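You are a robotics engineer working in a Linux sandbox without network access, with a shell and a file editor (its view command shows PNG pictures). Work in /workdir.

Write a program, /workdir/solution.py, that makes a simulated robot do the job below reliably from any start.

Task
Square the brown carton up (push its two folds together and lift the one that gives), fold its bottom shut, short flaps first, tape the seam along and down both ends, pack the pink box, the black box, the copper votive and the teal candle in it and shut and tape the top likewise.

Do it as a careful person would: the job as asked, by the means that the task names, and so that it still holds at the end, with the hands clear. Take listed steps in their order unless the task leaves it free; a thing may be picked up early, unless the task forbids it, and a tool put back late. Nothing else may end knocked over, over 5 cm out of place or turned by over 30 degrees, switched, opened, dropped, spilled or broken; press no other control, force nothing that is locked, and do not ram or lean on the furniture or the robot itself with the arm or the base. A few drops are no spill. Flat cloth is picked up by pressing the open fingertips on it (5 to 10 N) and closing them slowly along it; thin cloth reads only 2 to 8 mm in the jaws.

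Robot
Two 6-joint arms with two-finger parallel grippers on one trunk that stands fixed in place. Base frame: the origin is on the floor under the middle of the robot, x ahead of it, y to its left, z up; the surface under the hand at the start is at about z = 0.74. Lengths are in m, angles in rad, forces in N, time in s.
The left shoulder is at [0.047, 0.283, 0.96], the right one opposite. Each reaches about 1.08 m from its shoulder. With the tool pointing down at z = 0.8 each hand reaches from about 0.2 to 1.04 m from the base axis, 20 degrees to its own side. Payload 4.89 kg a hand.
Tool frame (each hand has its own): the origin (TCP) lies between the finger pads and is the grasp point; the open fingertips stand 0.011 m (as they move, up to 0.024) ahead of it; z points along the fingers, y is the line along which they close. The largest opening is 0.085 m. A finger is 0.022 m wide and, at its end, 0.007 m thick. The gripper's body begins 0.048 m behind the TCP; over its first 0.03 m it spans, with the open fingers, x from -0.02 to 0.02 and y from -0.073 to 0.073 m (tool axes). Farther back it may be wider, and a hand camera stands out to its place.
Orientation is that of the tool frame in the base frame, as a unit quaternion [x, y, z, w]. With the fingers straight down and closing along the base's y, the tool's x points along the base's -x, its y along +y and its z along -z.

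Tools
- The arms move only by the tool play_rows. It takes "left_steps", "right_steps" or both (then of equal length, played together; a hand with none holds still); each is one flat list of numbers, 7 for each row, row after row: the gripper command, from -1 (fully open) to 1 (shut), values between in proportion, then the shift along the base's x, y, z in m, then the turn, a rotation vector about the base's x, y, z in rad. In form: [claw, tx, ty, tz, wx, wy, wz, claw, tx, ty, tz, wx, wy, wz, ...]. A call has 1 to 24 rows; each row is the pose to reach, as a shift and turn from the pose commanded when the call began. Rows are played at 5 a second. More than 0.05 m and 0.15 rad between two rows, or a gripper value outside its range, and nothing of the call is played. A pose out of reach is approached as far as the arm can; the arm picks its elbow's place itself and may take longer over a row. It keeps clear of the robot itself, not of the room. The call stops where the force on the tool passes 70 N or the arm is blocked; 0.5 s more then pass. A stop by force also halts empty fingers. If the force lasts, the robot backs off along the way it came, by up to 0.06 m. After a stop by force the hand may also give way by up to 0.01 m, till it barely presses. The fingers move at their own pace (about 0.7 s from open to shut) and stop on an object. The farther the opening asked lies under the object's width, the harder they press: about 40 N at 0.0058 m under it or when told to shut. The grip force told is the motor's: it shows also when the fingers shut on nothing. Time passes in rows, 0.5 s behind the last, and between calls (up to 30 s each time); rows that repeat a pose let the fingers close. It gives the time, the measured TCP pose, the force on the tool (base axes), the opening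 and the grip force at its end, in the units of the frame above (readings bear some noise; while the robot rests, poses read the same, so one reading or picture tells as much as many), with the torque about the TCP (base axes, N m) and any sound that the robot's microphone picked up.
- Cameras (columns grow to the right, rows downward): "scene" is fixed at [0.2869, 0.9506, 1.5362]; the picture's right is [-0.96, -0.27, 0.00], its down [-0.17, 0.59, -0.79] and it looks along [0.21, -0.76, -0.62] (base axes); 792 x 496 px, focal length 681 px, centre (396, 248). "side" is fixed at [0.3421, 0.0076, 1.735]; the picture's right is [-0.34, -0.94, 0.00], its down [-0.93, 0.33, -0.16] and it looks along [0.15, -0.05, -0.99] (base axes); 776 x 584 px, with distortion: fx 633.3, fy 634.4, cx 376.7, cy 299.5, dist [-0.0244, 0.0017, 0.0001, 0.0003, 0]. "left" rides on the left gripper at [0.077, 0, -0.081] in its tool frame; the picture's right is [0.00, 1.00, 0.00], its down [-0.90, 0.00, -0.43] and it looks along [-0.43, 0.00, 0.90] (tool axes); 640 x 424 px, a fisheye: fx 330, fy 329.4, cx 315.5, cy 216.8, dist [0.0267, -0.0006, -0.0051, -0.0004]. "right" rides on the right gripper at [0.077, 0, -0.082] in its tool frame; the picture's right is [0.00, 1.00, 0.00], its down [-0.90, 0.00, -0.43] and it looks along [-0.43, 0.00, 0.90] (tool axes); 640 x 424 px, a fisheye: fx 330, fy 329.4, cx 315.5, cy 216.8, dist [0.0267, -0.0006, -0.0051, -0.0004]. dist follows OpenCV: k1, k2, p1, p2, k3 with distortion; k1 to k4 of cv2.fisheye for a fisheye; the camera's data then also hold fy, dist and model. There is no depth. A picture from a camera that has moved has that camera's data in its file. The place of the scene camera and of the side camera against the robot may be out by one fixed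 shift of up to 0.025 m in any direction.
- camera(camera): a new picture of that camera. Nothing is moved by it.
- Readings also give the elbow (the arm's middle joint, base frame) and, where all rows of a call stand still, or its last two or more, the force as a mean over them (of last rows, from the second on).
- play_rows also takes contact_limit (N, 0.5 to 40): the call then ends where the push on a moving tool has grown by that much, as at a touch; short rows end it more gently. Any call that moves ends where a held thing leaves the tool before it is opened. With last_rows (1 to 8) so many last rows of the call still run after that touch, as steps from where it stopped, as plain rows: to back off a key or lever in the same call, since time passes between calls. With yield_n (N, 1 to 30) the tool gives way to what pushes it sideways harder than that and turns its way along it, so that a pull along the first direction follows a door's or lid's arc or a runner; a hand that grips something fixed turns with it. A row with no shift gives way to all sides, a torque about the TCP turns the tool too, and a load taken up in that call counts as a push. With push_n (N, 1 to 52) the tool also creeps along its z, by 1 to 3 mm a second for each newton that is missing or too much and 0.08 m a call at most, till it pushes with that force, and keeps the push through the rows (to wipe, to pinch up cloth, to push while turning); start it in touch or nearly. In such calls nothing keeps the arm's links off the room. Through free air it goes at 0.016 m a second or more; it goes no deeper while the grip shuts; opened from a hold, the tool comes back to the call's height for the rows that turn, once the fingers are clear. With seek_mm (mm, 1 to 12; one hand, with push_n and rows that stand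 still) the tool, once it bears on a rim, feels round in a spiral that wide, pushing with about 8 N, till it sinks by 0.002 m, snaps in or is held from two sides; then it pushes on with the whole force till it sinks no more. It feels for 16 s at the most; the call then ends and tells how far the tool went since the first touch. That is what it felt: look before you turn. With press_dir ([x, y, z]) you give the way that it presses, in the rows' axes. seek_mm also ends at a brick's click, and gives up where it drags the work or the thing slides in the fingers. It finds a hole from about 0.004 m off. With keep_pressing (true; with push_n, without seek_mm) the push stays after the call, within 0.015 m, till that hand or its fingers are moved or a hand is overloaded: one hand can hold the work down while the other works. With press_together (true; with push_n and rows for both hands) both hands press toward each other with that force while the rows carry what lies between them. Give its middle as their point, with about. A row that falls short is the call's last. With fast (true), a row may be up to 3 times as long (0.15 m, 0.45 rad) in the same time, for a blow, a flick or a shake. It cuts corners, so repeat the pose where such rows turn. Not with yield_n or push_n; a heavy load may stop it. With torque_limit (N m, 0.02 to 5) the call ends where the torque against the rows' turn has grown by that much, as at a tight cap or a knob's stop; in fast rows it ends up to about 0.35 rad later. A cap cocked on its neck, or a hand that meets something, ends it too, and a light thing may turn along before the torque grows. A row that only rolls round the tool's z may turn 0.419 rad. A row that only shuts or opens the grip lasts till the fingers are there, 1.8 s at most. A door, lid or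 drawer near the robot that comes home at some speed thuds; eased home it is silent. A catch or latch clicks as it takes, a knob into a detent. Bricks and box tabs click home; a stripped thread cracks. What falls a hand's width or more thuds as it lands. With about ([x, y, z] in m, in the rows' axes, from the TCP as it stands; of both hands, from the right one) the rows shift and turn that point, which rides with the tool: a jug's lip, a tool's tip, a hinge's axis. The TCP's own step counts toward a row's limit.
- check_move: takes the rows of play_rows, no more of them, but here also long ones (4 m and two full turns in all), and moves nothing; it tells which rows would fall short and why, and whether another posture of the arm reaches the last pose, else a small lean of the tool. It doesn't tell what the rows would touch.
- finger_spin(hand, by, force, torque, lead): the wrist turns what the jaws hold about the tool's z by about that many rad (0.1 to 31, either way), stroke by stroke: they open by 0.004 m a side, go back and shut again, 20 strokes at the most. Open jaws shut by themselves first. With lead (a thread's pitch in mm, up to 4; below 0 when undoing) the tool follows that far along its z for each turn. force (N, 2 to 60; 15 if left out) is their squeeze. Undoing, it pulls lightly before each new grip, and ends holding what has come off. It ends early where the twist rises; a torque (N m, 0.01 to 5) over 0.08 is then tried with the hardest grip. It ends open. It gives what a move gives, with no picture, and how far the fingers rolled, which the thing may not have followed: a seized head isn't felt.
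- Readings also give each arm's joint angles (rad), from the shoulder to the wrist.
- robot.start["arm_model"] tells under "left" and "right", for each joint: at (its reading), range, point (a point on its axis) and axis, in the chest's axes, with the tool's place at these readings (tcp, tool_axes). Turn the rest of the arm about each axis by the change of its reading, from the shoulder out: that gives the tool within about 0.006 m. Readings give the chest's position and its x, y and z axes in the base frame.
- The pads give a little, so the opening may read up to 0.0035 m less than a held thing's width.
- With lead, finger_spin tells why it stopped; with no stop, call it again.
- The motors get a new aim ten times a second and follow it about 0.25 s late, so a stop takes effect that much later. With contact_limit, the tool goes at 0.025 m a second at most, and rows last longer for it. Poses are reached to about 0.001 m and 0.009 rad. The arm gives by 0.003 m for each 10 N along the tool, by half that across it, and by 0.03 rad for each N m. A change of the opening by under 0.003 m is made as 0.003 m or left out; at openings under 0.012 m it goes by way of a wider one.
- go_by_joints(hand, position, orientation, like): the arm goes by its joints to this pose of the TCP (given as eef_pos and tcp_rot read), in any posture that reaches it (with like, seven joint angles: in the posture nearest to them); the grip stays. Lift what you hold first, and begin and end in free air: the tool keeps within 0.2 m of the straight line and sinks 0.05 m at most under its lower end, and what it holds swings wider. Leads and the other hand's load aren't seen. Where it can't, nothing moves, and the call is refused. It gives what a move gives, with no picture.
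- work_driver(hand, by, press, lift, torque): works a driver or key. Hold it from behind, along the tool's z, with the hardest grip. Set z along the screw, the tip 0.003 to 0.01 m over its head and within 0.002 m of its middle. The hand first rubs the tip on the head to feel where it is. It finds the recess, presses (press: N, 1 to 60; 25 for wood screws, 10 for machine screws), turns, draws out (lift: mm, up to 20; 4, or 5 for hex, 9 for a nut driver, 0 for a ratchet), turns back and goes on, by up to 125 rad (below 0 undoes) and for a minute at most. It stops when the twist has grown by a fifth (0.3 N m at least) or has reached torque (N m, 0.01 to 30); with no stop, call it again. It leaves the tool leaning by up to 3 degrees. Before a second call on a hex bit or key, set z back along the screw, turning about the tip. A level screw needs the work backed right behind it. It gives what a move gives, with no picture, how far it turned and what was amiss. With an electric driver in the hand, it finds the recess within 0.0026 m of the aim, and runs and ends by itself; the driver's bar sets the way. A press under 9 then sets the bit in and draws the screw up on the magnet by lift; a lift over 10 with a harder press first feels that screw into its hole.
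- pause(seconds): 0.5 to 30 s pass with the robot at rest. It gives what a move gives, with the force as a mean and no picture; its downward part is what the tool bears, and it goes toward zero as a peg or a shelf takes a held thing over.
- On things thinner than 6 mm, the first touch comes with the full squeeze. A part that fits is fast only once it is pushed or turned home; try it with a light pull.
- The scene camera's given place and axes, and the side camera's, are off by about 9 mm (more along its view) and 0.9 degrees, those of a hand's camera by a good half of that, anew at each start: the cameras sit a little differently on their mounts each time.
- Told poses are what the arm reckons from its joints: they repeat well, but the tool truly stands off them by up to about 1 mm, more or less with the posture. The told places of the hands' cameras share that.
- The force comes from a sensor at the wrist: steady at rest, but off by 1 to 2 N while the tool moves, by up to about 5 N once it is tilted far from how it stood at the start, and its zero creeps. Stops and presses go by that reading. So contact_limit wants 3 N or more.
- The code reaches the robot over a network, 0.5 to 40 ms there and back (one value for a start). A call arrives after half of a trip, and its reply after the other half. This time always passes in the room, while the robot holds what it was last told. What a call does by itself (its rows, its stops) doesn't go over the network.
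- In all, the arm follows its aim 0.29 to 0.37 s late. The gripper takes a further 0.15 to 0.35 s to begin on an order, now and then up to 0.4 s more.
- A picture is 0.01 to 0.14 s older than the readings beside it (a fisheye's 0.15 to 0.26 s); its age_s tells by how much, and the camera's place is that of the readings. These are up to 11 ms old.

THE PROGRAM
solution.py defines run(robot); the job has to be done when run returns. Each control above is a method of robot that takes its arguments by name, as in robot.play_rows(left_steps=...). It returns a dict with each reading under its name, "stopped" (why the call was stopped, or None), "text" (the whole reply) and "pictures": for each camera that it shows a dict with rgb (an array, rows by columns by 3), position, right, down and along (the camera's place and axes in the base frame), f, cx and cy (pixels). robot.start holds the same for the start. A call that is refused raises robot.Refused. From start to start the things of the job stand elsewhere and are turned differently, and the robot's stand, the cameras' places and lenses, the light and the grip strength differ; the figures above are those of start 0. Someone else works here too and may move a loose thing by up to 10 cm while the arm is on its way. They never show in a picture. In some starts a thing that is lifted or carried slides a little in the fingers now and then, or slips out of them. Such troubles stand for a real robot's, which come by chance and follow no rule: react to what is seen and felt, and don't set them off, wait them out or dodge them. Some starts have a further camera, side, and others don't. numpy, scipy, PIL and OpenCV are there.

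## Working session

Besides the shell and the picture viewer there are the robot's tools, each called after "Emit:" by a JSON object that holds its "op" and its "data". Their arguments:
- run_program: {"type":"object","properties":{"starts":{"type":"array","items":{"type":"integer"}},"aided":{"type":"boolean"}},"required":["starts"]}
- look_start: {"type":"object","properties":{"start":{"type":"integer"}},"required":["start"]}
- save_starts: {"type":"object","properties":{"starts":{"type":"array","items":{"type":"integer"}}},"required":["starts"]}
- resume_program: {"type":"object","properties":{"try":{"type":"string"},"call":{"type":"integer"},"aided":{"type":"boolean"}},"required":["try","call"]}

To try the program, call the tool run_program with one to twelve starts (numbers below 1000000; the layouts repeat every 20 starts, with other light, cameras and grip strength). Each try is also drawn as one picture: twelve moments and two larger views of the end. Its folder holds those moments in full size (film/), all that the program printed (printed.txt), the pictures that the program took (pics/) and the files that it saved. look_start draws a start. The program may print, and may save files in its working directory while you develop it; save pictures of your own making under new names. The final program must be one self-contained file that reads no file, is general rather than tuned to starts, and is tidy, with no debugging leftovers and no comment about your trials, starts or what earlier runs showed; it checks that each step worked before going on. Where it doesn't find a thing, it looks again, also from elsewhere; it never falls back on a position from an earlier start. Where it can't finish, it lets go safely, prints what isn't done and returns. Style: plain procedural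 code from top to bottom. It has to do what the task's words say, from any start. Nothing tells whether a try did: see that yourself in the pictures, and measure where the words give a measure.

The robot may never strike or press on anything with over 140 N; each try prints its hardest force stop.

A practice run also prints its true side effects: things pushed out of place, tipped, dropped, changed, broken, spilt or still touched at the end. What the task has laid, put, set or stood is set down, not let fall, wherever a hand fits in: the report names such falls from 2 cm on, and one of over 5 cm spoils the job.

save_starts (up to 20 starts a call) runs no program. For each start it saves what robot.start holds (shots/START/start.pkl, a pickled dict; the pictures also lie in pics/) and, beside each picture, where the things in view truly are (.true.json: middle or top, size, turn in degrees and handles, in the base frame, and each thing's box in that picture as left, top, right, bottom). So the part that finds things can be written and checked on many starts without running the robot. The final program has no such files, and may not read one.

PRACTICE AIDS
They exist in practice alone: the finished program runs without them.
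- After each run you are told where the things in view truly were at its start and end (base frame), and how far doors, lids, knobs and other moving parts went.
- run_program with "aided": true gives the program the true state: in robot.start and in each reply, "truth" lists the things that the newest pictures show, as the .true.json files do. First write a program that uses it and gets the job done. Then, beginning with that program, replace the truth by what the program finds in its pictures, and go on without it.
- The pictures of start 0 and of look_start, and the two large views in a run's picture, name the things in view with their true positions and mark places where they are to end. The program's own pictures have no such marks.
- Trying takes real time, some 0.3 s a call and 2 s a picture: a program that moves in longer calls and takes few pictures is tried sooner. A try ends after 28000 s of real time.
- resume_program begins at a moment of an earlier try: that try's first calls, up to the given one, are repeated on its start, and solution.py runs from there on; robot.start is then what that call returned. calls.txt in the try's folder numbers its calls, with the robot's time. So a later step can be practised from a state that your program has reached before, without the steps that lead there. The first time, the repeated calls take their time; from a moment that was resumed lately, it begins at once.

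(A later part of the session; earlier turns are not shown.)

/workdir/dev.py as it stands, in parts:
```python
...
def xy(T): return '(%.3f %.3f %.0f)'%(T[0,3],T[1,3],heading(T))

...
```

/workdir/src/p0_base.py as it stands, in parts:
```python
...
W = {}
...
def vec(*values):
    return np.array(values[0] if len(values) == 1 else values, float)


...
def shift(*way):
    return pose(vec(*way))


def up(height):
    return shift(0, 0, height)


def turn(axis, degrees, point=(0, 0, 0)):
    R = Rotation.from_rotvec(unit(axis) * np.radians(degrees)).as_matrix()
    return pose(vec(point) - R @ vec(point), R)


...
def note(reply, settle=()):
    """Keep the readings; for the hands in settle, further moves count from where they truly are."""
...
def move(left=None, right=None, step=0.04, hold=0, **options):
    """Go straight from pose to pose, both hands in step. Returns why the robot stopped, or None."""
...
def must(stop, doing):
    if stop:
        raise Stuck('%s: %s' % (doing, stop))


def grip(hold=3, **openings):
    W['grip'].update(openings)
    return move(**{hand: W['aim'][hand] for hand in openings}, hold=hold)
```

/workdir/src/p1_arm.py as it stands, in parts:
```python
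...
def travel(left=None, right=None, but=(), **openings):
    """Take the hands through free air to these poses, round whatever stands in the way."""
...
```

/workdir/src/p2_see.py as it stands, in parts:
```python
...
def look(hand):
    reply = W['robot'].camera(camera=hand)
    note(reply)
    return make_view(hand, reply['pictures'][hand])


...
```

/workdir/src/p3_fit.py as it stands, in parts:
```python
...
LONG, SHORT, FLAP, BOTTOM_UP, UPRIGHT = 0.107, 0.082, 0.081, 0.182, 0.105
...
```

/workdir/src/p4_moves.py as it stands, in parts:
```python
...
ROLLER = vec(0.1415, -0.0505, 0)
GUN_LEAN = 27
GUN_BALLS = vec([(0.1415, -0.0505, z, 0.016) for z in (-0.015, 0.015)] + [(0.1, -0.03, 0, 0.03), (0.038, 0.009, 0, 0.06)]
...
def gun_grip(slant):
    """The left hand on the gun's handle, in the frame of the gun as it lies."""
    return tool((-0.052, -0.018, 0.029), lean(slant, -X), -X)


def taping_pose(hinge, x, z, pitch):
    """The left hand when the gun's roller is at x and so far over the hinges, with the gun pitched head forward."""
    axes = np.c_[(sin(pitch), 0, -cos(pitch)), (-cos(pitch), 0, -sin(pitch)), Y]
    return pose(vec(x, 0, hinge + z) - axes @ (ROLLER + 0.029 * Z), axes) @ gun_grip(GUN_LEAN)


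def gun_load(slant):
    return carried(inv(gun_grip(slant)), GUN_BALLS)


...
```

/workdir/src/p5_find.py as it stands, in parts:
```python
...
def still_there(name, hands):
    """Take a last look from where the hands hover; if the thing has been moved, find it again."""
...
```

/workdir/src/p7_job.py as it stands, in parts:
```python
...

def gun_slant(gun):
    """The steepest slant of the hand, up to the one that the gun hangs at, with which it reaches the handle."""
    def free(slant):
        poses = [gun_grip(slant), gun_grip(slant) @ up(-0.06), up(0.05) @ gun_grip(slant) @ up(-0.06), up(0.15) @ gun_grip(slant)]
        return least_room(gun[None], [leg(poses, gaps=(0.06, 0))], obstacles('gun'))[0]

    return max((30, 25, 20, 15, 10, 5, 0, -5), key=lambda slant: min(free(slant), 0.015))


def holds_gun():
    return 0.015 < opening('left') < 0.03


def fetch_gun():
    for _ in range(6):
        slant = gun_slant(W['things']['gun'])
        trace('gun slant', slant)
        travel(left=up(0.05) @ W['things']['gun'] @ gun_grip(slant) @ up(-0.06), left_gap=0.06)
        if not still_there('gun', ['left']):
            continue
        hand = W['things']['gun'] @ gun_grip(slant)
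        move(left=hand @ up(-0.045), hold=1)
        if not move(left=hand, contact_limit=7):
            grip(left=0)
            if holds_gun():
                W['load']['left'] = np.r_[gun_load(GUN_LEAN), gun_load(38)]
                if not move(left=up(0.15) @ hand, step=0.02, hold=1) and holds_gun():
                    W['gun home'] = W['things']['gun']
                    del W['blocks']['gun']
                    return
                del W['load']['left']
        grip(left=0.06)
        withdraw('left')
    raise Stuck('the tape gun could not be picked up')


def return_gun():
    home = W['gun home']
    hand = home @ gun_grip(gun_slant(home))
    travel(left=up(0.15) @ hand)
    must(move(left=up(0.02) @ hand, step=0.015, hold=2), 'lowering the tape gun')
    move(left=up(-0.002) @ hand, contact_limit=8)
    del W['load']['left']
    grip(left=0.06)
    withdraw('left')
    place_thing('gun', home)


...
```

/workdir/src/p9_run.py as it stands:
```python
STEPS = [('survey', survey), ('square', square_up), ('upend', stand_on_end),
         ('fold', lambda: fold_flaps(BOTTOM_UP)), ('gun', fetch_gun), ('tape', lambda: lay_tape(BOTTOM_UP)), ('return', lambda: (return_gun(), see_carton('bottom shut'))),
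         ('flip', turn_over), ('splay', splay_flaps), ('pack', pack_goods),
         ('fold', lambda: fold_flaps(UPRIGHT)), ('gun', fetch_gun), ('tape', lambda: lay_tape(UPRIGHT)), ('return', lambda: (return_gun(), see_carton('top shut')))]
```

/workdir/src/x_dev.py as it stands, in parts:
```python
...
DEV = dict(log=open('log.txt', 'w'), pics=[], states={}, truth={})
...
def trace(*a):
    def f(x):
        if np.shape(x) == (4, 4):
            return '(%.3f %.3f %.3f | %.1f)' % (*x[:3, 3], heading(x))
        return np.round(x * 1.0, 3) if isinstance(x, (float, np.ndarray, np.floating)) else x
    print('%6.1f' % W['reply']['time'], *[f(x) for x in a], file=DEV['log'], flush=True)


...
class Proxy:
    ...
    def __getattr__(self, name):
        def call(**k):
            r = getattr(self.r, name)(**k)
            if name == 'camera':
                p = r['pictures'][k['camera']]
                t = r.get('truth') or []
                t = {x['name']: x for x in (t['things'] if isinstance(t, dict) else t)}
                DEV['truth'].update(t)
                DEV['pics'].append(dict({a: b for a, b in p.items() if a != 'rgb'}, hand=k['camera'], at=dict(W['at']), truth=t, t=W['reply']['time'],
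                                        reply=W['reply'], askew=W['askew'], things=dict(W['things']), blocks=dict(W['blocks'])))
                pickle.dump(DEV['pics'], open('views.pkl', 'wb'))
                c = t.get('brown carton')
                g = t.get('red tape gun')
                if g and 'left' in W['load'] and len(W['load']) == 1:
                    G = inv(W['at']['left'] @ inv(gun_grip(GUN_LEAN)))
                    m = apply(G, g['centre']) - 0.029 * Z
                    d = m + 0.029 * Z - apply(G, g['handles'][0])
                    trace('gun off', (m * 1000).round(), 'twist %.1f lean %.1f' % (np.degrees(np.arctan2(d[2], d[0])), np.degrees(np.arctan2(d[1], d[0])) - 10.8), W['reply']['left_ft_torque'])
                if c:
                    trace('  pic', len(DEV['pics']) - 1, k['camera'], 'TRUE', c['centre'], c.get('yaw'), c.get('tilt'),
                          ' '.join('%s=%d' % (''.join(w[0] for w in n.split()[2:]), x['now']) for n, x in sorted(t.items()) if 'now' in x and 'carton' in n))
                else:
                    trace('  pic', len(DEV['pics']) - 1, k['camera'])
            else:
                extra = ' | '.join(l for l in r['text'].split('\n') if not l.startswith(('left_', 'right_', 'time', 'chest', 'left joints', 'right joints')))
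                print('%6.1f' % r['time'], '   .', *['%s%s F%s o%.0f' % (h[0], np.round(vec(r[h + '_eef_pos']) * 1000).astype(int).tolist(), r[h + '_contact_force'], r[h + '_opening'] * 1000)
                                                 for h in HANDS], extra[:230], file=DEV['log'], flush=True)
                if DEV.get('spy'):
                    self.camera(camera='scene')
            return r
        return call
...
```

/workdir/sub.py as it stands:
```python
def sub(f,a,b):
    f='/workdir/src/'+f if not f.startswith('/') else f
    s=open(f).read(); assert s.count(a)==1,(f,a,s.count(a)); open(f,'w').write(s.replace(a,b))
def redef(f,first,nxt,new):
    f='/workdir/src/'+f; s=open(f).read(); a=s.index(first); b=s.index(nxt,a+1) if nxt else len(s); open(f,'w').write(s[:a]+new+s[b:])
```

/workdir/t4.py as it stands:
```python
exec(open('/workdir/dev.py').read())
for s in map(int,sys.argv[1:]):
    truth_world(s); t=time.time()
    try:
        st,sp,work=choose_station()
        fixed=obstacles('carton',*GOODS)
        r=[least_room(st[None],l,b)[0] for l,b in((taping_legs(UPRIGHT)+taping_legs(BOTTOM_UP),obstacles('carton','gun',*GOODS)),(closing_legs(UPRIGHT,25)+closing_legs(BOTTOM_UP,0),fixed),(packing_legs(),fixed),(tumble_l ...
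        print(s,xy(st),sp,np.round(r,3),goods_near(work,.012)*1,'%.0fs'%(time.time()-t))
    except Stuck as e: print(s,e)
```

Emit:
{"op": "resume_program", "data": {"try": "026_start17", "call": 75, "aided": true}}

```text
start 17: the program ran to its end; ended at 233 s after 85 calls; force stops 0; side effects: none; picture: runs/028_start17/film.png
truly, at the start (base frame, m): brown carton middle [0.572, 0.183, 0.742], turned -89.0 degrees; pink box middle [0.569, -0.149, 0.763], turned -9.0 degrees; brown carton inside top [0.527, 0.182, 0.823], turned -89.0 degrees; black box middle [0.55, -0.246, 0.757], turned -49.0 degrees; copper votive middle [0.395, -0.101, 0.771], turned 59.0 degrees; teal candle middle [0.367, -0.264, 0.773], turned 177.0 degrees; red tape gun middle [0.547, 0.402, 0.769], turned 5.0 degrees; video lamp switch middle [0.75, -0.502, 1.033], slid to 0.008 (shut 0.0, open 0.008); brown carton left top flap middle [0.659, 0.21, 0.748], turned to 0.0 degrees (shut 90.0, open 0.0); brown carton left wall middle [0.571, 0.209, 0.748], turned to 2.0 degrees (shut 90.0, open 0.0); brown carton right top flap middle [0.663, 0.0, 0.745], turned to -0.0 degrees (shut 90.0, open 0.0); brown carton right wall middle [0.576, -0.002, 0.745], turned to 2.0 degrees (shut 90.0, open 0.0); carton leaflet middle [0.851, -0.006, 0.873], turned -92.0 degrees; brown carton front top flap middle [0.663, 0.185, 0.742], turned to 0.0 degrees (shut 90.0, open 0.0); brown carton back top flap middle [0.667, 0.026, 0.751], turned to 0.0 degrees (shut 90.0, open 0.0); brown carton back wall middle [0.575, 0.024, 0.751], turned to 178.0 degrees (shut 90.0, open 0.0)
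truly, at the end (base frame, m): brown carton middle [0.493, 0.146, 0.871], turned -160.0 degrees; pink box middle [0.569, -0.149, 0.763], turned -9.0 degrees; brown carton inside top [0.521, 0.069, 0.916], turned -160.0 degrees; black box middle [0.55, -0.246, 0.757], turned -49.0 degrees; copper votive middle [0.395, -0.101, 0.771], turned 59.0 degrees; teal candle middle [0.367, -0.264, 0.773], turned 177.0 degrees; brown carton front bottom flap middle [0.504, 0.116, 0.947], turned to 51.6 degrees (shut 90.0, open 0.0); brown carton back bottom flap middle [0.539, 0.022, 0.947], turned to 51.6 degrees (shut 90.0, open 0.0); brown carton right bottom flap middle [0.459, 0.046, 0.92], turned to 87.3 degrees (shut 90.0, open 0.0); brown carton left bottom flap middle [0.584, 0.092, 0.92], turned to 87.3 degrees (shut 90.0, open 0.0); brown carton right wall middle [0.421, 0.032, 0.871], turned to 89.9 degrees (shut 90.0, open 0.0); brown carton back wall middle [0.55, -0.008, 0.871], turned to 90.1 degrees (shut 90.0, open 0.0); brown carton left wall middle [0.622, 0.106, 0.871], turned to 89.9 degrees (shut 90.0, open 0.0); brown carton front top flap middle [0.493, 0.145, 0.78], turned to 1.2 degrees (shut 90.0, open 0.0); brown carton right top flap middle [0.421, 0.032, 0.784], turned to -0.0 degrees (shut 90.0, open 0.0); brown carton back top flap middle [0.55, -0.007, 0.78], turned to 1.2 degrees (shut 90.0, open 0.0)
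truly, parts that move: video lamp switch slides from 0 (shut) to 8 (open) mm: 8 at the start, 8 to 8 on the way, 8 at the end; brown carton left top flap turns from 90 (shut) to 0 (open) degrees: 0 at the start, 0 to 0 on the way, 0 at the end; brown carton left wall turns from 90 (shut) to 0 (open) degrees: 2 at the start, 2 to 91.9 on the way, 89.9 at the end; brown carton right top flap turns from 90 (shut) to 0 (open) degrees: -0 at the start, -0 to -0 on the way, -0 at the end; brown carton right wall turns from 90 (shut) to 0 (open) degrees: 2 at the start, 2 to 91.9 on the way, 89.9 at the end; brown carton front top flap turns from 90 (shut) to 0 (open) degrees: 0 at the start, 0 to 3.3 on the way, 1.2 at the end; brown carton back top flap turns from 90 (shut) to 0 (open) degrees: 0 at the start, 0 to 1.2 on the way, 1.2 at the end; brown carton back wall turns from 90 (shut) to 0 (open) degrees: 178 at the start, 88.1 to 178 on the way, 90.1 at the end
done 6 t=232
```

```bash
cd /workdir; ./lg 028_start17 4 6
```

```text
 132.8 ===== 4 gun
 132.8 gun slant 30
 137.0 l[468,377,871] F0,0,1 o60 r[581,102,945] F0,0,12 o61 >> [0.495,0.157,0.871] -159.0 90 bbf=90 fbf=90 ftf=3 lbf=89 lw=87 rbf=89
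137.0 pic 1 left
 137.0 gun [0.547 0.404 5.656] 0.75 0.887
 138.4 l[475,379,808] F0,0,1 o60 
 140.9 l[497,381,768] F-1,0,1 o60 
 142.9 l[497,381,768] F0,0,1 o22 
 145.4 l[497,381,919] F0,0,-4 o22 
 142.9 gun off [ 9. -0. 141.] twist -13.5 lean -0.0 [-0.09,-0.11,0.02]
 145.4 ===== 5 tape
 149.9 l[213,120,1358] F0,1,-3 o22 
 145.4 gun off [-284. -250. 438.] twist -7.4 lean -12.7 [-0.11,0.25,0.02]
 154.1 l[298,-11,1070] F0,1,-4 o22 
 149.9 gun off [-29. 357. -68.] twist 31.9 lean 76.3 [0.18,0.35,-0.06]
 155.8 l[322,-2,1054] F-1,1,-4 o22 
 154.1 gun off [ 24. -20. -8.] twist -12.4 lean 0.9 [0.05,-0.05,0.02]
 157.6 l[337,4,1053] F-4,0,-4 o22 
 155.8 gun off [ 6. -15. -9.] twist -12.7 lean 1.1 [0.06,-0.11,0.07]
 158.9 l[340,5,1053] F-4,-1,-4 o22 
 157.6 gun off [ 2. -3. -7.] twist -12.2 lean 1.1 [-0.21,0.37,-0.04]
 160.1 l[342,6,1053] F-6,-2,-4 o22 
 158.9 gun off [ 3. -1. -8.] twist -12.5 lean 1.3 [-0.28,0.61,-0.14] >> [0.495,0.157,0.871] -158.0 90 bbf=90 fbf=90 ftf=3 lbf=89 lw=87 rbf=89
 163.8 l[355,11,1119] F0,0,-4 o22 
 160.1 gun off [-59. -25. -7.] twist -11.8 lean 2.7 [-0.34,0.75,-0.17] >> [0.495,0.156,0.871] -158.0 90 bbf=90 fbf=90 ftf=3 lbf=89 lw=87 rbf=89
 167.5 l[406,31,1132] F-2,0,3 o22 r[582,102,944] F2,0,11 o61
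 163.8 gun off [ -4. -48. -8.] twist -13.5 lean 11.1 [0.11,-0.07,0.03] >> [0.495,0.156,0.871] -158.0 90 bbf=90 fbf=90 ftf=3 lbf=90 lw=87 rbf=90
 168.7 
 167.5 gun off [ 2. 0. -8.] twist -12.0 lean 0.6 [-0.07,-0.27,0.02]
 171.8 l[472,56,1134] F-1,0,4 o22 
 168.7 gun off [ -1. -66. -9.] twist -12.9 lean 5.7 [-0.07,-0.3,0.04] >> [0.495,0.157,0.871] -158.0 90 bbf=90 fbf=90 ftf=3 lbf=90 lw=87 rbf=90
 173.4 l[472,56,1134] F-1,1,-1 o22 r[599,57,979] F0,1,0 o60 @ 3 (right hand): the held thing left the tool
 171.8 gun off [ 3. -0. -8.] twist -12.4 lean 0.5 [-0.17,-0.38,0.03] >> [0.501,0.152,0.871] -160.0 90 bbf=89 fbf=53 ftf=1 lbf=89 lw=87 rbf=89
 174.5 r[621,-2,979] F0,1,0 o60
 173.4 gun off [ 3. -0. -7.] twist -12.2 lean 0.1 [0.03,-0.17,-0.01] >> [0.501,0.152,0.871] -160.0 90 bbf=90 fbf=53 lbf=89 lw=87 rbf=89
 177.0 r[528,-6,970] F1,2,1 o0
 174.5 gun off [ 3. -0. -8.] twist -12.1 lean 0.2 [0.05,-0.2,0.0]
 178.8 r[527,-5,945] F0,1,13 o0
 177.0 gun off [ 3. -1. -8.] twist -12.3 lean -0.0 [-0.03,-0.07,-0.08]
 180.1 
 178.8 gun off [ 2. -0. -8.] twist -12.2 lean 0.3 [0.0,-0.19,-0.07]
 181.4 l[472,57,1133] F0,1,2 o22 
 180.1 gun off [ 2. -0. -8.] twist -12.2 lean 0.3 [-0.03,-0.22,-0.04] >> [0.501,0.152,0.871] -160.0 90 bbf=90 fbf=53 lbf=90 lw=87 rbf=90
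 182.6 
 181.4 gun off [ 2. -0. -8.] twist -12.2 lean 0.3 [-0.05,-0.27,-0.03]
 185.3 l[527,78,1133] F-2,1,3 o22 
 182.6 gun off [ -2. -61. -5.] twist -9.2 lean -1.0 [-0.03,-0.2,-0.06]
 188.8 l[612,111,1130] F-1,0,4 o22 
 185.3 gun off [ -9. -77. -6.] twist -10.5 lean 16.1 [-0.06,-0.21,0.05]
 193.2 l[726,155,1085] F0,1,-1 o22 
 188.8 gun off [ -14. -106. -5.] twist -11.5 lean 30.3 [-0.34,0.11,0.02] >> [0.501,0.152,0.871] -160.0 90 bbf=90 fbf=53 lbf=89 lw=87 rbf=89
 194.5 l[726,155,1084] F1,1,2 o22 
 193.2 gun off [ 2. -1. -6.] twist -8.9 lean 1.0 [-0.06,0.05,-0.02] >> [0.501,0.152,0.871] -160.0 90 bbf=90 fbf=53 lbf=90 lw=87 rbf=90
 195.8 
 194.5 gun off [ 2. -0. -6.] twist -8.8 lean 0.5 [-0.22,0.28,-0.03]
 197.0 
 195.8 gun off [ 2. 0. -6.] twist -8.8 lean 1.0 [-0.19,0.3,-0.03]
 200.7 l[754,166,1059] F2,2,-4 o22 
 197.0 gun off [ -5. -40. -5.] twist -8.4 lean -2.6 [-0.27,0.43,0.01] >> [0.501,0.152,0.871] -160.0 90 bbf=89 fbf=53 lbf=89 lw=87 rbf=89
 202.0 
 200.7 gun off [ 3. -1. -6.] twist -8.6 lean -1.3 [0.22,-0.55,-0.03]
 204.0 l[753,165,1020] F3,2,-4 o22 
 202.0 gun off [ 28. -31. -5.] twist -8.6 lean -1.1 [0.27,-0.61,-0.02]
 204.0 near,top,far -0.111 0.008 0.118
 205.9 l[732,158,1037] F4,2,-3 o22 
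 204.0 gun off [10. 17. -5.] twist -8.7 lean -9.3 [0.3,-0.69,0.04] >> [0.499,0.151,0.871] -160.0 90 bbf=89 fbf=53 lbf=89 lw=88 rbf=89
 207.4 l[720,153,1046] F4,2,-2 o22 
 205.9 gun off [ 5. 10. -4.] twist -7.9 lean -6.7 [0.25,-0.67,-0.06] >> [0.498,0.151,0.871] -160.0 90 bbf=89 fbf=53 lbf=89 lw=88 rbf=89
 208.8 l[708,149,1053] F5,2,-1 o22 
 207.4 gun off [ 6. 8. -5.] twist -8.5 lean -6.2 [0.09,-0.52,-0.02] >> [0.494,0.15,0.871] -160.0 90 bbf=89 fbf=53 lbf=89 lw=90 rbf=89
 210.3 l[696,144,1059] F4,2,-1 o22 
 208.8 gun off [ 5. 9. -5.] twist -7.8 lean -5.9 [0.15,-0.54,-0.07] >> [0.49,0.148,0.871] -160.0 90 bbf=89 fbf=53 lbf=89 lw=91 rbf=89
 213.0 l[745,162,1150] F0,1,-4 o22 
 210.3 gun off [-102. -8. -7.] twist -7.8 lean -0.9 [0.2,-0.51,-0.06]
 214.4 r[528,-32,1030] F0,1,0 o0
 213.0 gun off [ 2. -2. -5.] twist -8.1 lean -1.1 [0.05,-0.27,-0.05] >> [0.493,0.146,0.871] -160.0 90 bbf=51 btf=1 fbf=51 lbf=87 lw=89 rbf=87
 214.4 ===== 6 return
 218.1 l[634,276,1061] F0,1,-4 o22 
 221.2 l[498,381,921] F0,0,-3 o22 
 224.0 l[497,381,790] F0,0,-1 o22 
 225.5 l[497,381,768] F-1,-1,0 o22 
 227.6 l[497,381,767] F0,0,1 o60 
 229.0 l[477,378,862] F0,0,0 o60 
 232.4 l[459,187,1129] F0,0,0 o60 r[460,-34,1129] F-1,0,0 o0
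232.4 pic 38 left [0.493,0.146,0.871] -160.0 90 bbf=51 btf=1 fbf=51 ftf=1 lbf=87 rbf=87
232.4 pic 39 right
 232.4 bottom shut [ 0.522 0.07 20.919 0.911 90. 90. 90.001 89.997] 0.569 0.676 >> [0.493,0.146,0.871] -160.0 90 bbf=51 btf=1 fbf=51 ftf=1 lbf=87 lw=89 rbf=87
```

```bash
cd /workdir; python3 - <<'E'
from sub import *
sub('p4_moves.py','GUN_LEAN = 27','GUN_LEAN = 39')
sub('p7_job.py','(30, 25, 20, 15, 10, 5, 0, -5)','range(36, -5, -5)')
sub('p7_job.py','np.r_[gun_load(GUN_LEAN), gun_load(38)]','gun_load(GUN_LEAN)')
sub('x_dev.py','''                if DEV.get('spy'):
''','''                if DEV.get('spy'):
                    note(r)
''')
sub('/workdir/t4.py',"'%.0fs'%(time.time()-t))","gun_slant(W['things']['gun']),xy(W['things']['gun']))")
E
./par t4.py
```

```text
0 (0.540 0.020 24) 32 [0.026 0.023 0.04  0.04 ] [0 0 0 0] 36 (0.549 0.374 10)
1 (0.520 0.100 16) 32 [0.026 0.023 0.04  0.034] [0 0 0 0] 36 (0.606 0.478 10)
2 (0.500 0.120 24) 32 [0.026 0.023 0.04  0.021] [0 0 0 0] 16 (0.472 0.455 3)
3 (0.560 0.000 16) 32 [0.017 0.015 0.04  0.023] [0 1 1 1] 36 (0.992 0.334 -42)
4 (0.420 0.000 16) 32 [0.023 0.023 0.04  0.04 ] [0 0 0 0] 11 (0.436 0.416 11)
5 (0.520 0.120 16) 32 [0.026 0.023 0.04  0.038] [0 0 0 0] 26 (0.499 0.475 10)
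6 (0.480 0.040 32) 32 [0.026 0.021 0.04  0.04 ] [0 0 0 0] 16 (0.457 0.503 -3)
7 (0.500 0.060 16) 32 [0.026 0.023 0.04  0.04 ] [0 0 0 0] 36 (0.524 0.441 17)
8 (0.480 0.080 16) 32 [0.018 0.023 0.04  0.027] [0 0 0 0] 16 (0.450 0.424 10)
9 (0.580 0.080 16) 32 [0.026 0.023 0.04  0.024] [0 0 0 0] 36 (0.870 0.254 -45)
10 (0.420 0.020 8) 32 [0.023 0.023 0.04  0.025] [1 0 1 1] 16 (0.438 0.553 14)
11 (0.480 0.100 24) 32 [0.026 0.023 0.04  0.017] [1 0 0 0] 21 (0.461 0.550 11)
12 (0.500 0.180 8) 45 [0.026 0.023 0.04  0.022] [0 0 0 0] 36 (0.611 0.555 8)
13 (0.460 0.060 8) 32 [0.023 0.023 0.04  0.023] [0 0 0 0] 26 (0.517 0.424 -1)
14 (0.560 0.060 24) 32 [0.026 0.023 0.04  0.034] [0 0 0 0] 36 (0.829 0.265 -35)
15 (0.500 0.060 32) 32 [0.026 0.023 0.04  0.04 ] [0 0 0 0] 31 (0.520 0.463 16)
16 (0.400 0.020 16) 32 [0.023 0.023 0.04  0.02 ] [0 0 0 0] 6 (0.410 0.379 9)
17 (0.520 0.080 16) 45 [0.026 0.023 0.04  0.032] [0 0 0 0] 36 (0.547 0.403 6)
18 (0.480 0.020 24) 32 [0.026 0.023 0.04  0.04 ] [0 0 0 0] 36 (0.553 0.402 -13)
19 (0.440 0.020 24) 32 [0.023 0.02  0.04  0.039] [0 1 0 1] 11 (0.430 0.429 1)
```

```bash
cd /workdir; python3 - <<'E'
from sub import *
sub('p7_job.py','''            grip(left=0)
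            if holds_gun():
                W['load']['left'] = gun_load(GUN_LEAN)
                if not move(left=up(0.15) @ hand, step=0.02, hold=1) and holds_gun():
''','''            grip(left=LOOSE)
            if holds_gun():
                W['load']['left'] = gun_load(GUN_LEAN)
                if not move(left=up(0.17) @ hand, step=0.015, hold=2) and not grip(left=0) and holds_gun():
''')
sub('p7_job.py','''def gun_slant(gun):''','''# An opening at which the gun's handle is held but can pivot, till its tail rests against the hand.
LOOSE = 0.0195


def gun_slant(gun):''')
sub('p7_job.py','''    travel(left=up(0.15) @ hand)
    must(move(left=up(0.02) @ hand''','''    travel(left=up(0.17) @ hand)
    must(move(left=up(0.02) @ hand''')
sub('p7_job.py','''up(0.15) @ gun_grip(slant)]''','''up(0.17) @ gun_grip(slant)]''')
sub('x_dev.py',"""'%s%s F%s o%.0f' % (h[0], np.round(vec(r[h + '_eef_pos']) * 1000).astype(int).tolist(), r[h + '_contact_force'], r[h + '_opening'] * 1000)""",
"""'%s%s F%s o%.0f' % (h[0], np.round(vec(r[h + '_eef_pos']) * 1000).astype(int).tolist(), r[h + '_contact_force'], r[h + '_opening'] * 1000) + ('g%.0f' % r[h + '_finger_force'] if r[h + '_finger_force'] > 2 and r[h + '_opening'] > .001 else '')""")
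sub('/workdir/lg',"""    else: out.append(l[:200])""","""    elif 'gun off' in l: out[-1]+=' G'+re.sub(r'.*gun off|twist |lean |\\[[^]]*\\]$','',l)
    else: out.append(l[:200])""")
sub('/workdir/lg',"""o(\\d+)',l)""","""o(\\d+)(g\\d+)?',l)""")
sub('/workdir/lg',"""p[3:6]),m[3]))""","""p[3:6]),m[3]+(m[4] or '')))""")
E
SPY=4,5 ./mk 13 026_start17 4
```

```text
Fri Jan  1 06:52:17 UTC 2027
resume 026_start17 call ['75', '132.8', 's', 'play_rows']
```

Emit:
{"op": "resume_program", "data": {"try": "026_start17", "call": 75, "aided": true}}

```text
start 17: the program ran to its end; ended at 302 s after 116 calls; force stops 0; side effects: none; picture: runs/029_start17/film.png
truly, at the start (base frame, m): brown carton middle [0.572, 0.183, 0.742], turned -89.0 degrees; pink box middle [0.569, -0.149, 0.763], turned -9.0 degrees; brown carton inside top [0.527, 0.182, 0.823], turned -89.0 degrees; black box middle [0.55, -0.246, 0.757], turned -49.0 degrees; copper votive middle [0.395, -0.101, 0.771], turned 59.0 degrees; teal candle middle [0.367, -0.264, 0.773], turned 177.0 degrees; red tape gun middle [0.547, 0.402, 0.769], turned 5.0 degrees; video lamp switch middle [0.75, -0.502, 1.033], slid to 0.008 (shut 0.0, open 0.008); brown carton left top flap middle [0.659, 0.21, 0.748], turned to 0.0 degrees (shut 90.0, open 0.0); brown carton left wall middle [0.571, 0.209, 0.748], turned to 2.0 degrees (shut 90.0, open 0.0); brown carton right top flap middle [0.663, 0.0, 0.745], turned to -0.0 degrees (shut 90.0, open 0.0); brown carton right wall middle [0.576, -0.002, 0.745], turned to 2.0 degrees (shut 90.0, open 0.0); carton leaflet middle [0.851, -0.006, 0.873], turned -92.0 degrees; brown carton front top flap middle [0.663, 0.185, 0.742], turned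 to 0.0 degrees (shut 90.0, open 0.0); brown carton back top flap middle [0.667, 0.026, 0.751], turned to 0.0 degrees (shut 90.0, open 0.0); brown carton back wall middle [0.575, 0.024, 0.751], turned to 178.0 degrees (shut 90.0, open 0.0)
truly, at the end (base frame, m): brown carton middle [0.517, 0.163, 0.832], turned 17.0 degrees; pink box middle [0.569, -0.149, 0.763], turned -9.0 degrees; brown carton inside top [0.541, 0.084, 0.789], turned 17.0 degrees; black box middle [0.55, -0.246, 0.757], turned -49.0 degrees; copper votive middle [0.395, -0.101, 0.771], turned 59.0 degrees; teal candle middle [0.367, -0.264, 0.773], turned 177.0 degrees; brown carton front top flap middle [0.516, 0.164, 0.923], turned to 0.6 degrees (shut 90.0, open 0.0); brown carton back top flap middle [0.564, 0.009, 0.927], turned to 1.1 degrees (shut 90.0, open 0.0); brown carton left top flap middle [0.438, 0.055, 0.921], turned to 0.1 degrees (shut 90.0, open 0.0); brown carton right top flap middle [0.642, 0.118, 0.921], turned to -0.0 degrees (shut 90.0, open 0.0); brown carton back wall middle [0.565, 0.006, 0.836], turned to 90.1 degrees (shut 90.0, open 0.0); brown carton left wall middle [0.439, 0.053, 0.834], turned to 89.9 degrees (shut 90.0, open 0.0)
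truly, parts that move: video lamp switch slides from 0 (shut) to 8 (open) mm: 8 at the start, 8 to 8 on the way, 8 at the end; brown carton left top flap turns from 90 (shut) to 0 (open) degrees: 0 at the start, 0 to 0.1 on the way, 0.1 at the end; brown carton left wall turns from 90 (shut) to 0 (open) degrees: 2 at the start, 2 to 91.4 on the way, 89.9 at the end; brown carton right top flap turns from 90 (shut) to 0 (open) degrees: -0 at the start, -0 to -0 on the way, -0 at the end; brown carton right wall turns from 90 (shut) to 0 (open) degrees: 2 at the start, 2 to 91.4 on the way, 89.9 at the end; brown carton front top flap turns from 90 (shut) to 0 (open) degrees: 0 at the start, 0 to 3.3 on the way, 0.6 at the end; brown carton back top flap turns from 90 (shut) to 0 (open) degrees: 0 at the start, 0 to 1.4 on the way, 1.1 at the end; brown carton back wall turns from 90 (shut) to 0 (open) degrees: 178 at the start, 88.6 to 178 on the way, 90.1 at the end
FAILED 7 flip Stuck('the carton could not be turned over') t=301
```

```bash
cd /workdir; ./lg 029_start17 4 6
```

```text
 132.8 ===== 4 gun
 132.8 gun slant 36
 137.0 l[462,376,867] F0,0,1 o60 r[581,102,945] F0,0,12 o61g3 >> [0.495,0.157,0.871] -159.0 90 bbf=90 fbf=90 ftf=3 lbf=89 lw=87 rbf=89
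137.0 pic 1 left
 137.0 gun [0.548 0.404 5.659] 0.74 0.871
 138.4 l[472,378,805] F0,0,1 o60 
 140.9 l[498,381,769] F0,0,1 o60 
 143.2 l[498,381,768] F0,0,1 o22g9 
 146.6 l[498,381,938] F0,0,-3 o22g8  G [ 1. 0. -7.] -6.7 0.5 
 148.5  G [ 1. 0. -7.] -6.3 0.4 
 148.5 ===== 5 tape
 152.3 l[348,107,1183] F0,1,-4 o22g25  G [ 1. 0. -7.] -6.5 0.7 
 155.5 l[298,-10,1070] F-1,1,-4 o22g25  G [ 1. -1. -6.] -6.4 -0.2 
 157.0 l[322,-2,1054] F-1,1,-4 o22g25  G [ 1. -0. -6.] -6.2 0.2 
 158.9 l[337,4,1054] F-3,0,-4 o22g25  G [ 1. -0. -7.] -6.6 -0.1 
 160.1 l[341,5,1054] F-6,-2,-4 o22g25  G [ 2. -0. -7.] -6.7 0.2  >> [0.495,0.157,0.871] -158.0 90 bbf=90 fbf=90 ftf=3 lbf=89 lw=87 rbf=89
 163.8 l[352,9,1119] F-1,0,-4 o22g25  G [ 1. -0. -6.] -6.0 0.1 
 167.5 l[404,30,1131] F-1,0,0 o22g25  G [ 1. -0. -6.] -6.4 0.2  >> [0.495,0.157,0.871] -158.0 90 bbf=90 fbf=90 ftf=3 lbf=90 lw=87 rbf=90
 168.7 l[404,30,1131] F-2,0,4 o22g25  G [ 1. -1. -6.] -6.5 -0.2 
 171.8 l[471,56,1133] F-1,0,5 o22g25  G [ 0. -1. -6.] -6.3 -0.2 
 173.5 l[471,56,1133] F-1,0,-2 o22g25 r[599,57,979] F0,1,0 o60 @ 3 (right hand): the held thing left the tool G [ 1. -0. -6.] -6.6 0.1  >> [0.498,0.153,0.871] -159.0 90 bbf=90 fbf=53 lbf=89 lw=87 rbf=89
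 174.6 r[622,-2,978] F0,1,0 o60 G [ 1. -1. -7.] -6.2 -0.5  >> [0.498,0.153,0.871] -159.0 90 bbf=89 fbf=53 lbf=89 lw=87 rbf=89
 177.1 r[528,-5,970] F0,2,1 o0 G [ 1. -1. -7.] -6.8 -0.2 
 178.9 r[528,-4,945] F-1,2,13 o0 G [ 0. -0. -6.] -5.9 0.2  >> [0.498,0.153,0.871] -159.0 90 bbf=90 fbf=53 lbf=89 lw=87 rbf=89
 180.2  G [ 0. -0. -6.] -5.9 0.2 
 181.5 l[471,56,1133] F0,1,1 o22g25  G [ 1. -0. -6.] -6.1 -0.4  >> [0.498,0.153,0.871] -159.0 90 bbf=90 fbf=53 lbf=90 lw=87 rbf=90
 182.7 l[470,56,1132] F-1,1,5 o22g24  G [ 1. -1. -6.] -6.0 -0.4 
 184.0 l[471,56,1133] F0,0,2 o22g24  G [ 1. -0. -7.] -6.5 -0.2 
 185.3  G [ 1. -0. -7.] -6.5 -0.2 
 187.9 l[526,78,1133] F-2,0,5 o22g25  G [ 1. -1. -6.] -5.9 -0.7 
 189.2 l[527,78,1133] F-1,1,2 o22g25  G [ 1. -1. -6.] -6.1 -0.6 
 192.7 l[612,110,1130] F-1,0,4 o22g25  G [ 1. -1. -6.] -6.2 -0.6 
 197.1 l[726,155,1085] F0,1,-2 o22g25  G [ 1. 0. -6.] -5.9 0.8  >> [0.498,0.153,0.871] -159.0 90 bbf=90 fbf=53 lbf=89 lw=87 rbf=89
 198.4 l[725,155,1084] F1,1,2 o22g26  G [ 1. 0. -6.] -5.7 0.4  >> [0.498,0.153,0.871] -159.0 90 bbf=90 fbf=53 lbf=90 lw=87 rbf=90
 199.7  G [ 1. 0. -6.] -5.7 1.1 
 200.9  G [ 1. -0. -6.] -5.8 0.2 
 204.6 l[752,164,1059] F3,2,-4 o22g25  G [ 1. -1. -5.] -5.5 -0.1  >> [0.498,0.153,0.871] -159.0 90 bbf=89 fbf=53 lbf=89 lw=87 rbf=89
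 206.7 l[752,164,1019] F3,2,-4 o22g25  G [ 1. -1. -5.] -5.7 -0.9 
 206.7 near,top,far -0.113 0.007 0.117
 208.6 l[731,156,1036] F3,1,-5 o22g24  G [ 2. -1. -5.] -5.3 -0.5  >> [0.495,0.152,0.871] -159.0 90 bbf=89 fbf=53 lbf=89 lw=88 rbf=89
 210.0 l[718,152,1045] F3,2,-4 o22g24  G [ 2. -1. -5.] -5.1 -0.8 
 211.5 l[707,148,1053] F4,2,-3 o22g24  G [ 2. -1. -5.] -5.2 -0.4  >> [0.492,0.151,0.871] -159.0 90 bbf=88 fbf=53 lbf=89 lw=89 rbf=89
 213.0 l[694,143,1058] F4,3,-2 o22g25  G [ 1. -1. -5.] -5.2 -0.8  >> [0.488,0.149,0.871] -159.0 90 bbf=88 fbf=52 lbf=89 lw=91 rbf=89
 215.7 l[743,161,1149] F0,1,-5 o22g25  G [ 1. -2. -5.] -5.1 -1.2 
 217.1 r[528,-32,1029] F0,2,0 o0 G [ 1. -1. -5.] -4.8 -0.7  >> [0.489,0.145,0.871] -159.0 90 bbf=51 btf=1 fbf=51 lbf=87 lw=89 rbf=87
 217.1 ===== 6 return
 223.1 l[497,381,941] F0,0,-3 o22g25 
 226.3 l[498,381,791] F-1,0,0 o22g25 
 228.0 l[499,380,772] F-1,-1,1 o22g25 @ 1 (left hand): TOUCH
 230.1 l[499,380,772] F0,0,1 o61 
 231.5 l[474,378,864] F-1,-1,0 o61 
 235.0 l[459,187,1128] F0,0,0 o61 r[460,-34,1128] F0,1,0 o0
235.0 pic 40 left [0.489,0.145,0.871] -159.0 90 bbf=51 btf=1 fbf=51 lbf=87 rbf=87
235.0 pic 41 right
 235.0 bottom shut [ 0.519 0.07 21.598 0.77 90. 90. 90.001 89.997] 0.486 0.642
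```

```bash
cd /workdir; python3 - <<'E'
from sub import *
sub('/workdir/mk',"+open('/workdir/src/x_dev.py').read()","+open('/workdir/src/x_dev.py').read()+(open('/workdir/'+__import__('os').environ['EXP']).read() if 'EXP' in __import__('os').environ else '')")
E
cat > e2.py <<'E'

def experiment():
    gun = W['things']['gun']
    for slant in (25, 10):
        hand = gun @ gun_grip(slant)
        trace('SLANT', slant)
        DEV['spy'] = False
        travel(left=up(0.05) @ hand @ up(-0.06), left_gap=0.06)
        still_there('gun', ['left']); hand = W['things']['gun'] @ gun_grip(slant)
        move(left=hand @ up(-0.045), hold=1); move(left=hand, step=0.02)
        grip(left=0); W['load']['left'] = gun_load(GUN_LEAN)
        DEV['spy'] = True
        for h in (0.01, 0.03, 0.06, 0.1, 0.17):
            move(left=up(h) @ hand, step=0.015, hold=2)
        move(left=W['aim']['left'], hold=20); look('left')
        T = W['things']['carton'] @ taping_pose(BOTTOM_UP, -0.16, 0.0, 15) 
        T = shift(0.05, 0.22, 0.05) @ T
        del W['blocks']['gun']
        travel(left=T); look('left')
        for a in (-20, -40, 0, 20, 0):
            trace('tilt', a); move(left=T @ turn(Y, a), hold=2)
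        for o in (0.0195, 0.0205, 0.021, 0):
            trace('open', o); grip(left=o, hold=5)
        look('left')
        DEV['spy'] = False
        return_gun()


STEPS[4] = ('exp', experiment)
E
EXP=e2.py ./mk 4 026_start17 4;
```

```text
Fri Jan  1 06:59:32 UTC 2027
resume 026_start17 call ['75', '132.8', 's', 'play_rows']
```

Emit:
{"op": "resume_program", "data": {"try": "026_start17", "call": 75, "aided": true}}

```text
start 17: the program ran to its end; ended at 249 s after 93 calls; force stops 0; side effects: carton back bottom is still touched; carton front bottom is still touched; picture: runs/030_start17/film.png
truly, at the start (base frame, m): brown carton middle [0.572, 0.183, 0.742], turned -89.0 degrees; pink box middle [0.569, -0.149, 0.763], turned -9.0 degrees; brown carton inside top [0.527, 0.182, 0.823], turned -89.0 degrees; black box middle [0.55, -0.246, 0.757], turned -49.0 degrees; copper votive middle [0.395, -0.101, 0.771], turned 59.0 degrees; teal candle middle [0.367, -0.264, 0.773], turned 177.0 degrees; red tape gun middle [0.547, 0.402, 0.769], turned 5.0 degrees; video lamp switch middle [0.75, -0.502, 1.033], slid to 0.008 (shut 0.0, open 0.008); brown carton left top flap middle [0.659, 0.21, 0.748], turned to 0.0 degrees (shut 90.0, open 0.0); brown carton left wall middle [0.571, 0.209, 0.748], turned to 2.0 degrees (shut 90.0, open 0.0); brown carton right top flap middle [0.663, 0.0, 0.745], turned to -0.0 degrees (shut 90.0, open 0.0); brown carton right wall middle [0.576, -0.002, 0.745], turned to 2.0 degrees (shut 90.0, open 0.0); carton leaflet middle [0.851, -0.006, 0.873], turned -92.0 degrees; brown carton front top flap middle [0.663, 0.185, 0.742], turned to 0.0 degrees (shut 90.0, open 0.0); brown carton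 back top flap middle [0.667, 0.026, 0.751], turned to 0.0 degrees (shut 90.0, open 0.0); brown carton back wall middle [0.575, 0.024, 0.751], turned to 178.0 degrees (shut 90.0, open 0.0)
truly, at the end (base frame, m): brown carton middle [0.495, 0.157, 0.871], turned -159.0 degrees; pink box middle [0.569, -0.149, 0.763], turned -9.0 degrees; brown carton inside top [0.524, 0.081, 0.916], turned -159.0 degrees; black box middle [0.55, -0.246, 0.757], turned -49.0 degrees; copper votive middle [0.395, -0.101, 0.771], turned 59.0 degrees; teal candle middle [0.367, -0.264, 0.773], turned 177.0 degrees; brown carton left bottom flap middle [0.582, 0.105, 0.918], turned to 89.7 degrees (shut 90.0, open 0.0); brown carton front bottom flap middle [0.509, 0.119, 0.922], turned to 90.0 degrees (shut 90.0, open 0.0); brown carton back bottom flap middle [0.533, 0.04, 0.922], turned to 90.0 degrees (shut 90.0, open 0.0); brown carton left wall middle [0.621, 0.118, 0.871], turned to 87.6 degrees (shut 90.0, open 0.0); brown carton back wall middle [0.548, 0.002, 0.871], turned to 92.4 degrees (shut 90.0, open 0.0); brown carton right bottom flap middle [0.46, 0.054, 0.918], turned to 89.7 degrees (shut 90.0, open 0.0); red tape gun middle [0.552, 0.402, 0.769], turned 5.0 degrees; brown carton left top flap middle [0.621, 0.118, 0.784], turned to 0.0 degrees (shut 90.0, open 0.0); brown carton right wall middle [0.422, 0.041, 0.871], turned to 87.6 degrees (shut 90.0, open 0.0); brown carton front top flap middle [0.495, 0.155, 0.78], turned to 3.0 degrees (shut 90.0, open 0.0)
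truly, parts that move: video lamp switch slides from 0 (shut) to 8 (open) mm: 8 at the start, 8 to 8 on the way, 8 at the end; brown carton left top flap turns from 90 (shut) to 0 (open) degrees: 0 at the start, 0 to 0 on the way, 0 at the end; brown carton left wall turns from 90 (shut) to 0 (open) degrees: 2 at the start, 2 to 87.6 on the way, 87.6 at the end; brown carton right top flap turns from 90 (shut) to 0 (open) degrees: -0 at the start, -0 to -0 on the way, -0 at the end; brown carton right wall turns from 90 (shut) to 0 (open) degrees: 2 at the start, 2 to 87.6 on the way, 87.6 at the end; brown carton front top flap turns from 90 (shut) to 0 (open) degrees: 0 at the start, 0 to 3.3 on the way, 3 at the end; brown carton back top flap turns from 90 (shut) to 0 (open) degrees: 0 at the start, 0 to 0 on the way, 0 at the end; brown carton back wall turns from 90 (shut) to 0 (open) degrees: 178 at the start, 92.4 to 178 on the way, 92.4 at the end
done 4 t=249
```

```bash
cd /workdir; ./lg 030_start17 4 6 | sed 's/>>.*//'; python3 - <<'E'
import glob,cv2,numpy as np
fs=sorted(glob.glob('runs/030_start17/pics/*left.png'))[-8:]; print(fs)
ims=[cv2.resize(cv2.imread(f),(400,265)) for f in fs]; ims+=[ims[0]*0]*(8-len(ims))
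cv2.imwrite('v/a.png',np.vstack([np.hstack(ims[:4]),np.hstack(ims[4:])]))
E
```

```text
 132.8 ===== 4 exp
 132.8 SLANT 25
 137.0 l[472,377,873] F0,0,0 o60 r[581,101,945] F0,0,11 o61g3
137.0 pic 0 left [0.495,0.157,0.871] -159.0 90 bbf=90 fbf=90 ftf=3 lbf=89 lw=87 rbf=89
 137.0 gun [0.547 0.404 5.715] 0.741 0.869
 138.5 l[478,380,810] F0,0,1 o60 
 139.7 l[498,381,769] F0,0,1 o60 
 141.9 l[497,381,769] F0,-1,1 o22g26 
 143.2 l[497,382,779] F0,0,-3 o22g26  G [-0. -1. 11.] 11.2 -0.6 
 144.7 l[497,382,799] F0,0,-3 o22g26  G [ 2. -1. 7.] 4.4 -0.7 
 146.1 l[497,381,828] F0,0,-4 o22g26  G [ 2. -1. 5.] 0.5 0.2 
 147.8 l[498,381,869] F0,0,-4 o22g26  G [ 3. -1. 5.] 0.6 -0.6 
 149.9 l[497,381,938] F-1,0,-4 o22g26  G [ 3. -1. 5.] 0.5 0.2 
 154.7  G [ 3. -1. 5.] 0.5 0.2  G [ 3. -1. 5.] 0.5 0.2 
154.7 pic 7 left
 159.3 l[349,209,1150] F-1,1,-4 o22g26  G [3. 0. 4.] 0.0 0.4  G [3. 0. 4.] 0.0 0.4 
159.3 pic 9 left
 159.3 tilt -20
 161.0  G [ 3. -0. 5.] 0.4 0.1 
 161.0 tilt -40
 162.7  G [2. 0. 5.] 0.6 0.4 
 162.7 tilt 0
 164.7  G [ 3. -0. 5.] 0.9 0.2 
 164.7 tilt 20
 165.8 left hand out of reach,approached as far as the arm can: row 2 (row 2: the arm would meet the robot's body; short by 0.0 m and 0.122 rad) G [ 3. -1. 5.] 0.5 -0.5 
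 165.8 tilt 0
 167.1  G [ 3. -0. 5.] 1.0 0.1 
 167.1 open 0.02
 169.0  G [3. 0. 4.] 0.4 0.3 
 169.0 open 0.02
 170.8  G [ 3. -0. 4.] 0.2 -0.3 
 170.8 open 0.021
 172.7  G [ 3. -0. 4.] 0.2 -0.2 
 172.7 open 0
 175.7 l[348,209,1151] F-1,0,0 o22g26  G [ 3. -0. 4.] 0.2 -0.2  G [ 3. -0. 4.] 0.2 -0.2 
175.7 pic 19 left
 180.2 l[498,380,938] F0,0,1 o22g26 
 183.3 l[498,380,789] F-1,0,1 o22g26 
 184.8 l[497,380,768] F-1,0,1 o22g26 
 187.7 l[497,380,768] F-1,0,1 o60 
 189.2 l[474,378,860] F0,0,0 o60 
 189.2 SLANT 10
 191.9 l[487,380,879] F0,0,0 o60 
191.9 pic 20 left
 191.9 gun [ 0.584 0.456 -103.62 ] 0.791 0.357
 195.2 l[499,488,976] F0,0,-1 o60 
195.2 pic 21 left
 195.2 gun [0.552 0.405 6.258] 0.709 0.743
 198.0 l[494,380,813] F0,0,0 o60 
 199.2 l[502,381,769] F0,0,1 o60 
 201.5 l[502,382,769] F0,0,1 o22g25 
 202.7 l[502,382,780] F0,0,-3 o22g26  G [-7. -1. 23.] 25.5 0.5 
 204.2 l[502,381,799] F0,0,-4 o22g26  G [-3. -0. 20.] 19.6 0.1 
 205.6 l[502,381,829] F0,0,-4 o22g26  G [ 1. 0. 14.] 9.8 0.7 
 207.3 l[502,381,869] F0,0,-4 o22g26  G [ 4. -0. 11.] 4.4 -0.0 
 209.4 l[502,381,939] F0,0,-4 o22g26  G [ 4. -0. 11.] 4.5 -0.2 
 214.2  G [ 4. -0. 12.] 4.5 -0.2  G [ 4. -0. 12.] 4.5 -0.2 
214.2 pic 28 left
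 218.5 l[348,209,1150] F0,1,-4 o22g26  G [ 4. -0. 11.] 4.0 -0.3  G [ 4. -0. 11.] 4.2 0.3 
218.5 pic 30 left
 218.5 tilt -20
 220.6  G [ 4. -0. 11.] 4.3 0.1 
 220.6 tilt -40
 222.2  G [ 3. -1. 12.] 5.0 -0.3 
 222.2 tilt 0
 224.3  G [ 3. -0. 12.] 4.7 0.4 
 224.3 tilt 20
 225.4 left hand out of reach,approached as far as the arm can: row 2 (row 2: the arm would meet the robot's body; short by 0.0 m and 0.122 rad) G [ 4. -1. 12.] 4.5 -0.4 
 225.4 tilt 0
 226.6  G [ 4. -1. 12.] 4.4 -0.6 
 226.6 open 0.02
 228.5  G [ 4. -1. 11.] 3.9 -0.3 
 228.5 open 0.02
 230.4  G [ 4. 0. 11.] 4.3 0.0 
 230.4 open 0.021
 232.2  G [ 4. 0. 11.] 4.3 0.0 
 232.2 open 0
 235.4 l[348,209,1150] F0,1,0 o22g26  G [ 4. -0. 11.] 4.1 -0.5  G [ 4. -0. 11.] 4.1 -0.5 
235.4 pic 40 left
 240.0 l[497,381,939] F0,0,1 o22g25 
 243.0 l[497,381,789] F0,0,1 o22g26 
 244.6 l[497,380,767] F0,0,1 o22g25 
 247.3 l[497,380,768] F-1,0,1 o60 
 248.8 l[474,378,860] F-1,0,0 o60 
['runs/030_start17/pics/114_left.png', 'runs/030_start17/pics/117_left.png', 'runs/030_start17/pics/136_left.png', 'runs/030_start17/pics/144_left.png', 'runs/030_start17/pics/146_left.png', 'runs/030_start17/pics/163_left.png', 'runs/030_start17/pics/166_left.png', 'runs/030_start17/pics/185_left.png']
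```

View /workdir/v/a.png

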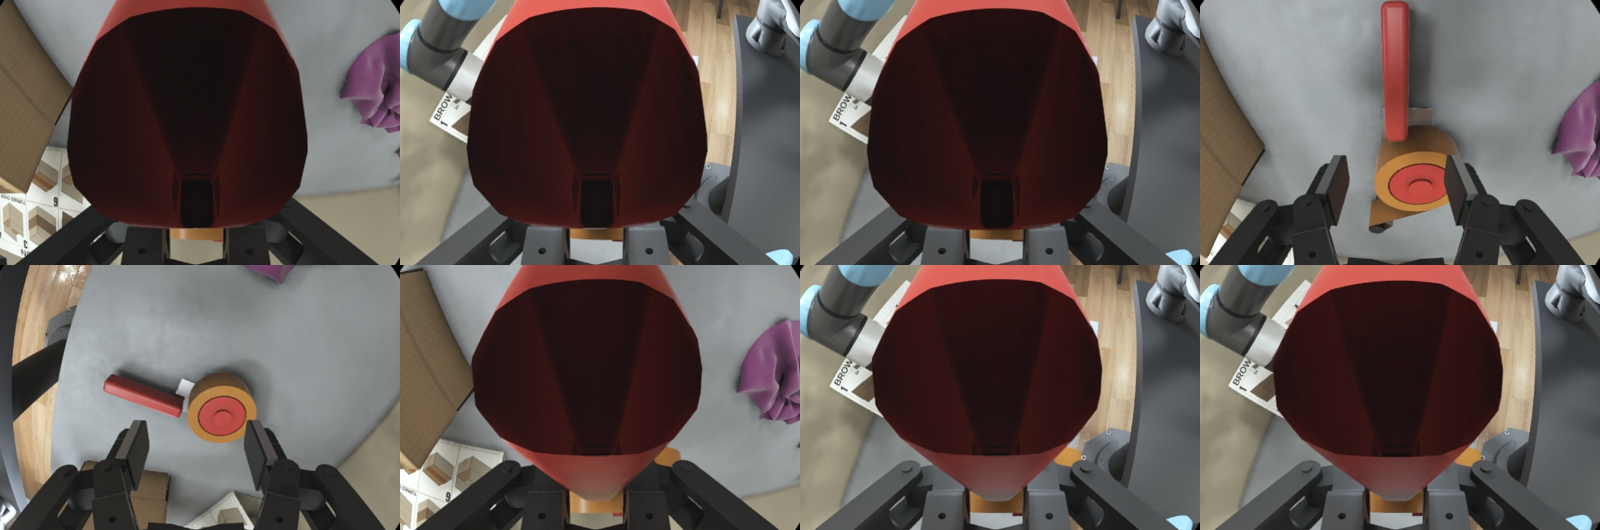

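```bash
cd /workdir; sed -i 's/for o in (0.0195, 0.0205, 0.021, 0):/for o in ():/; s/(0.01, 0.03, 0.06, 0.1, 0.17)/(0.01, 0.17)/; s/(-20, -40, 0, 20, 0)/(-40, 0)/; s/for slant in (25, 10)/for slant in (25, 10, 40, 0)/' e2.py; sed -i "s/        still_there('gun', \['left'\]); hand/        hand/" e2.py;  EXP=e2.py ./mk 4 026_start0 4;
```

```text
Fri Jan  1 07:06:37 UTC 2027
resume 026_start0 call ['95', '177.2', 's', 'play_rows']
```

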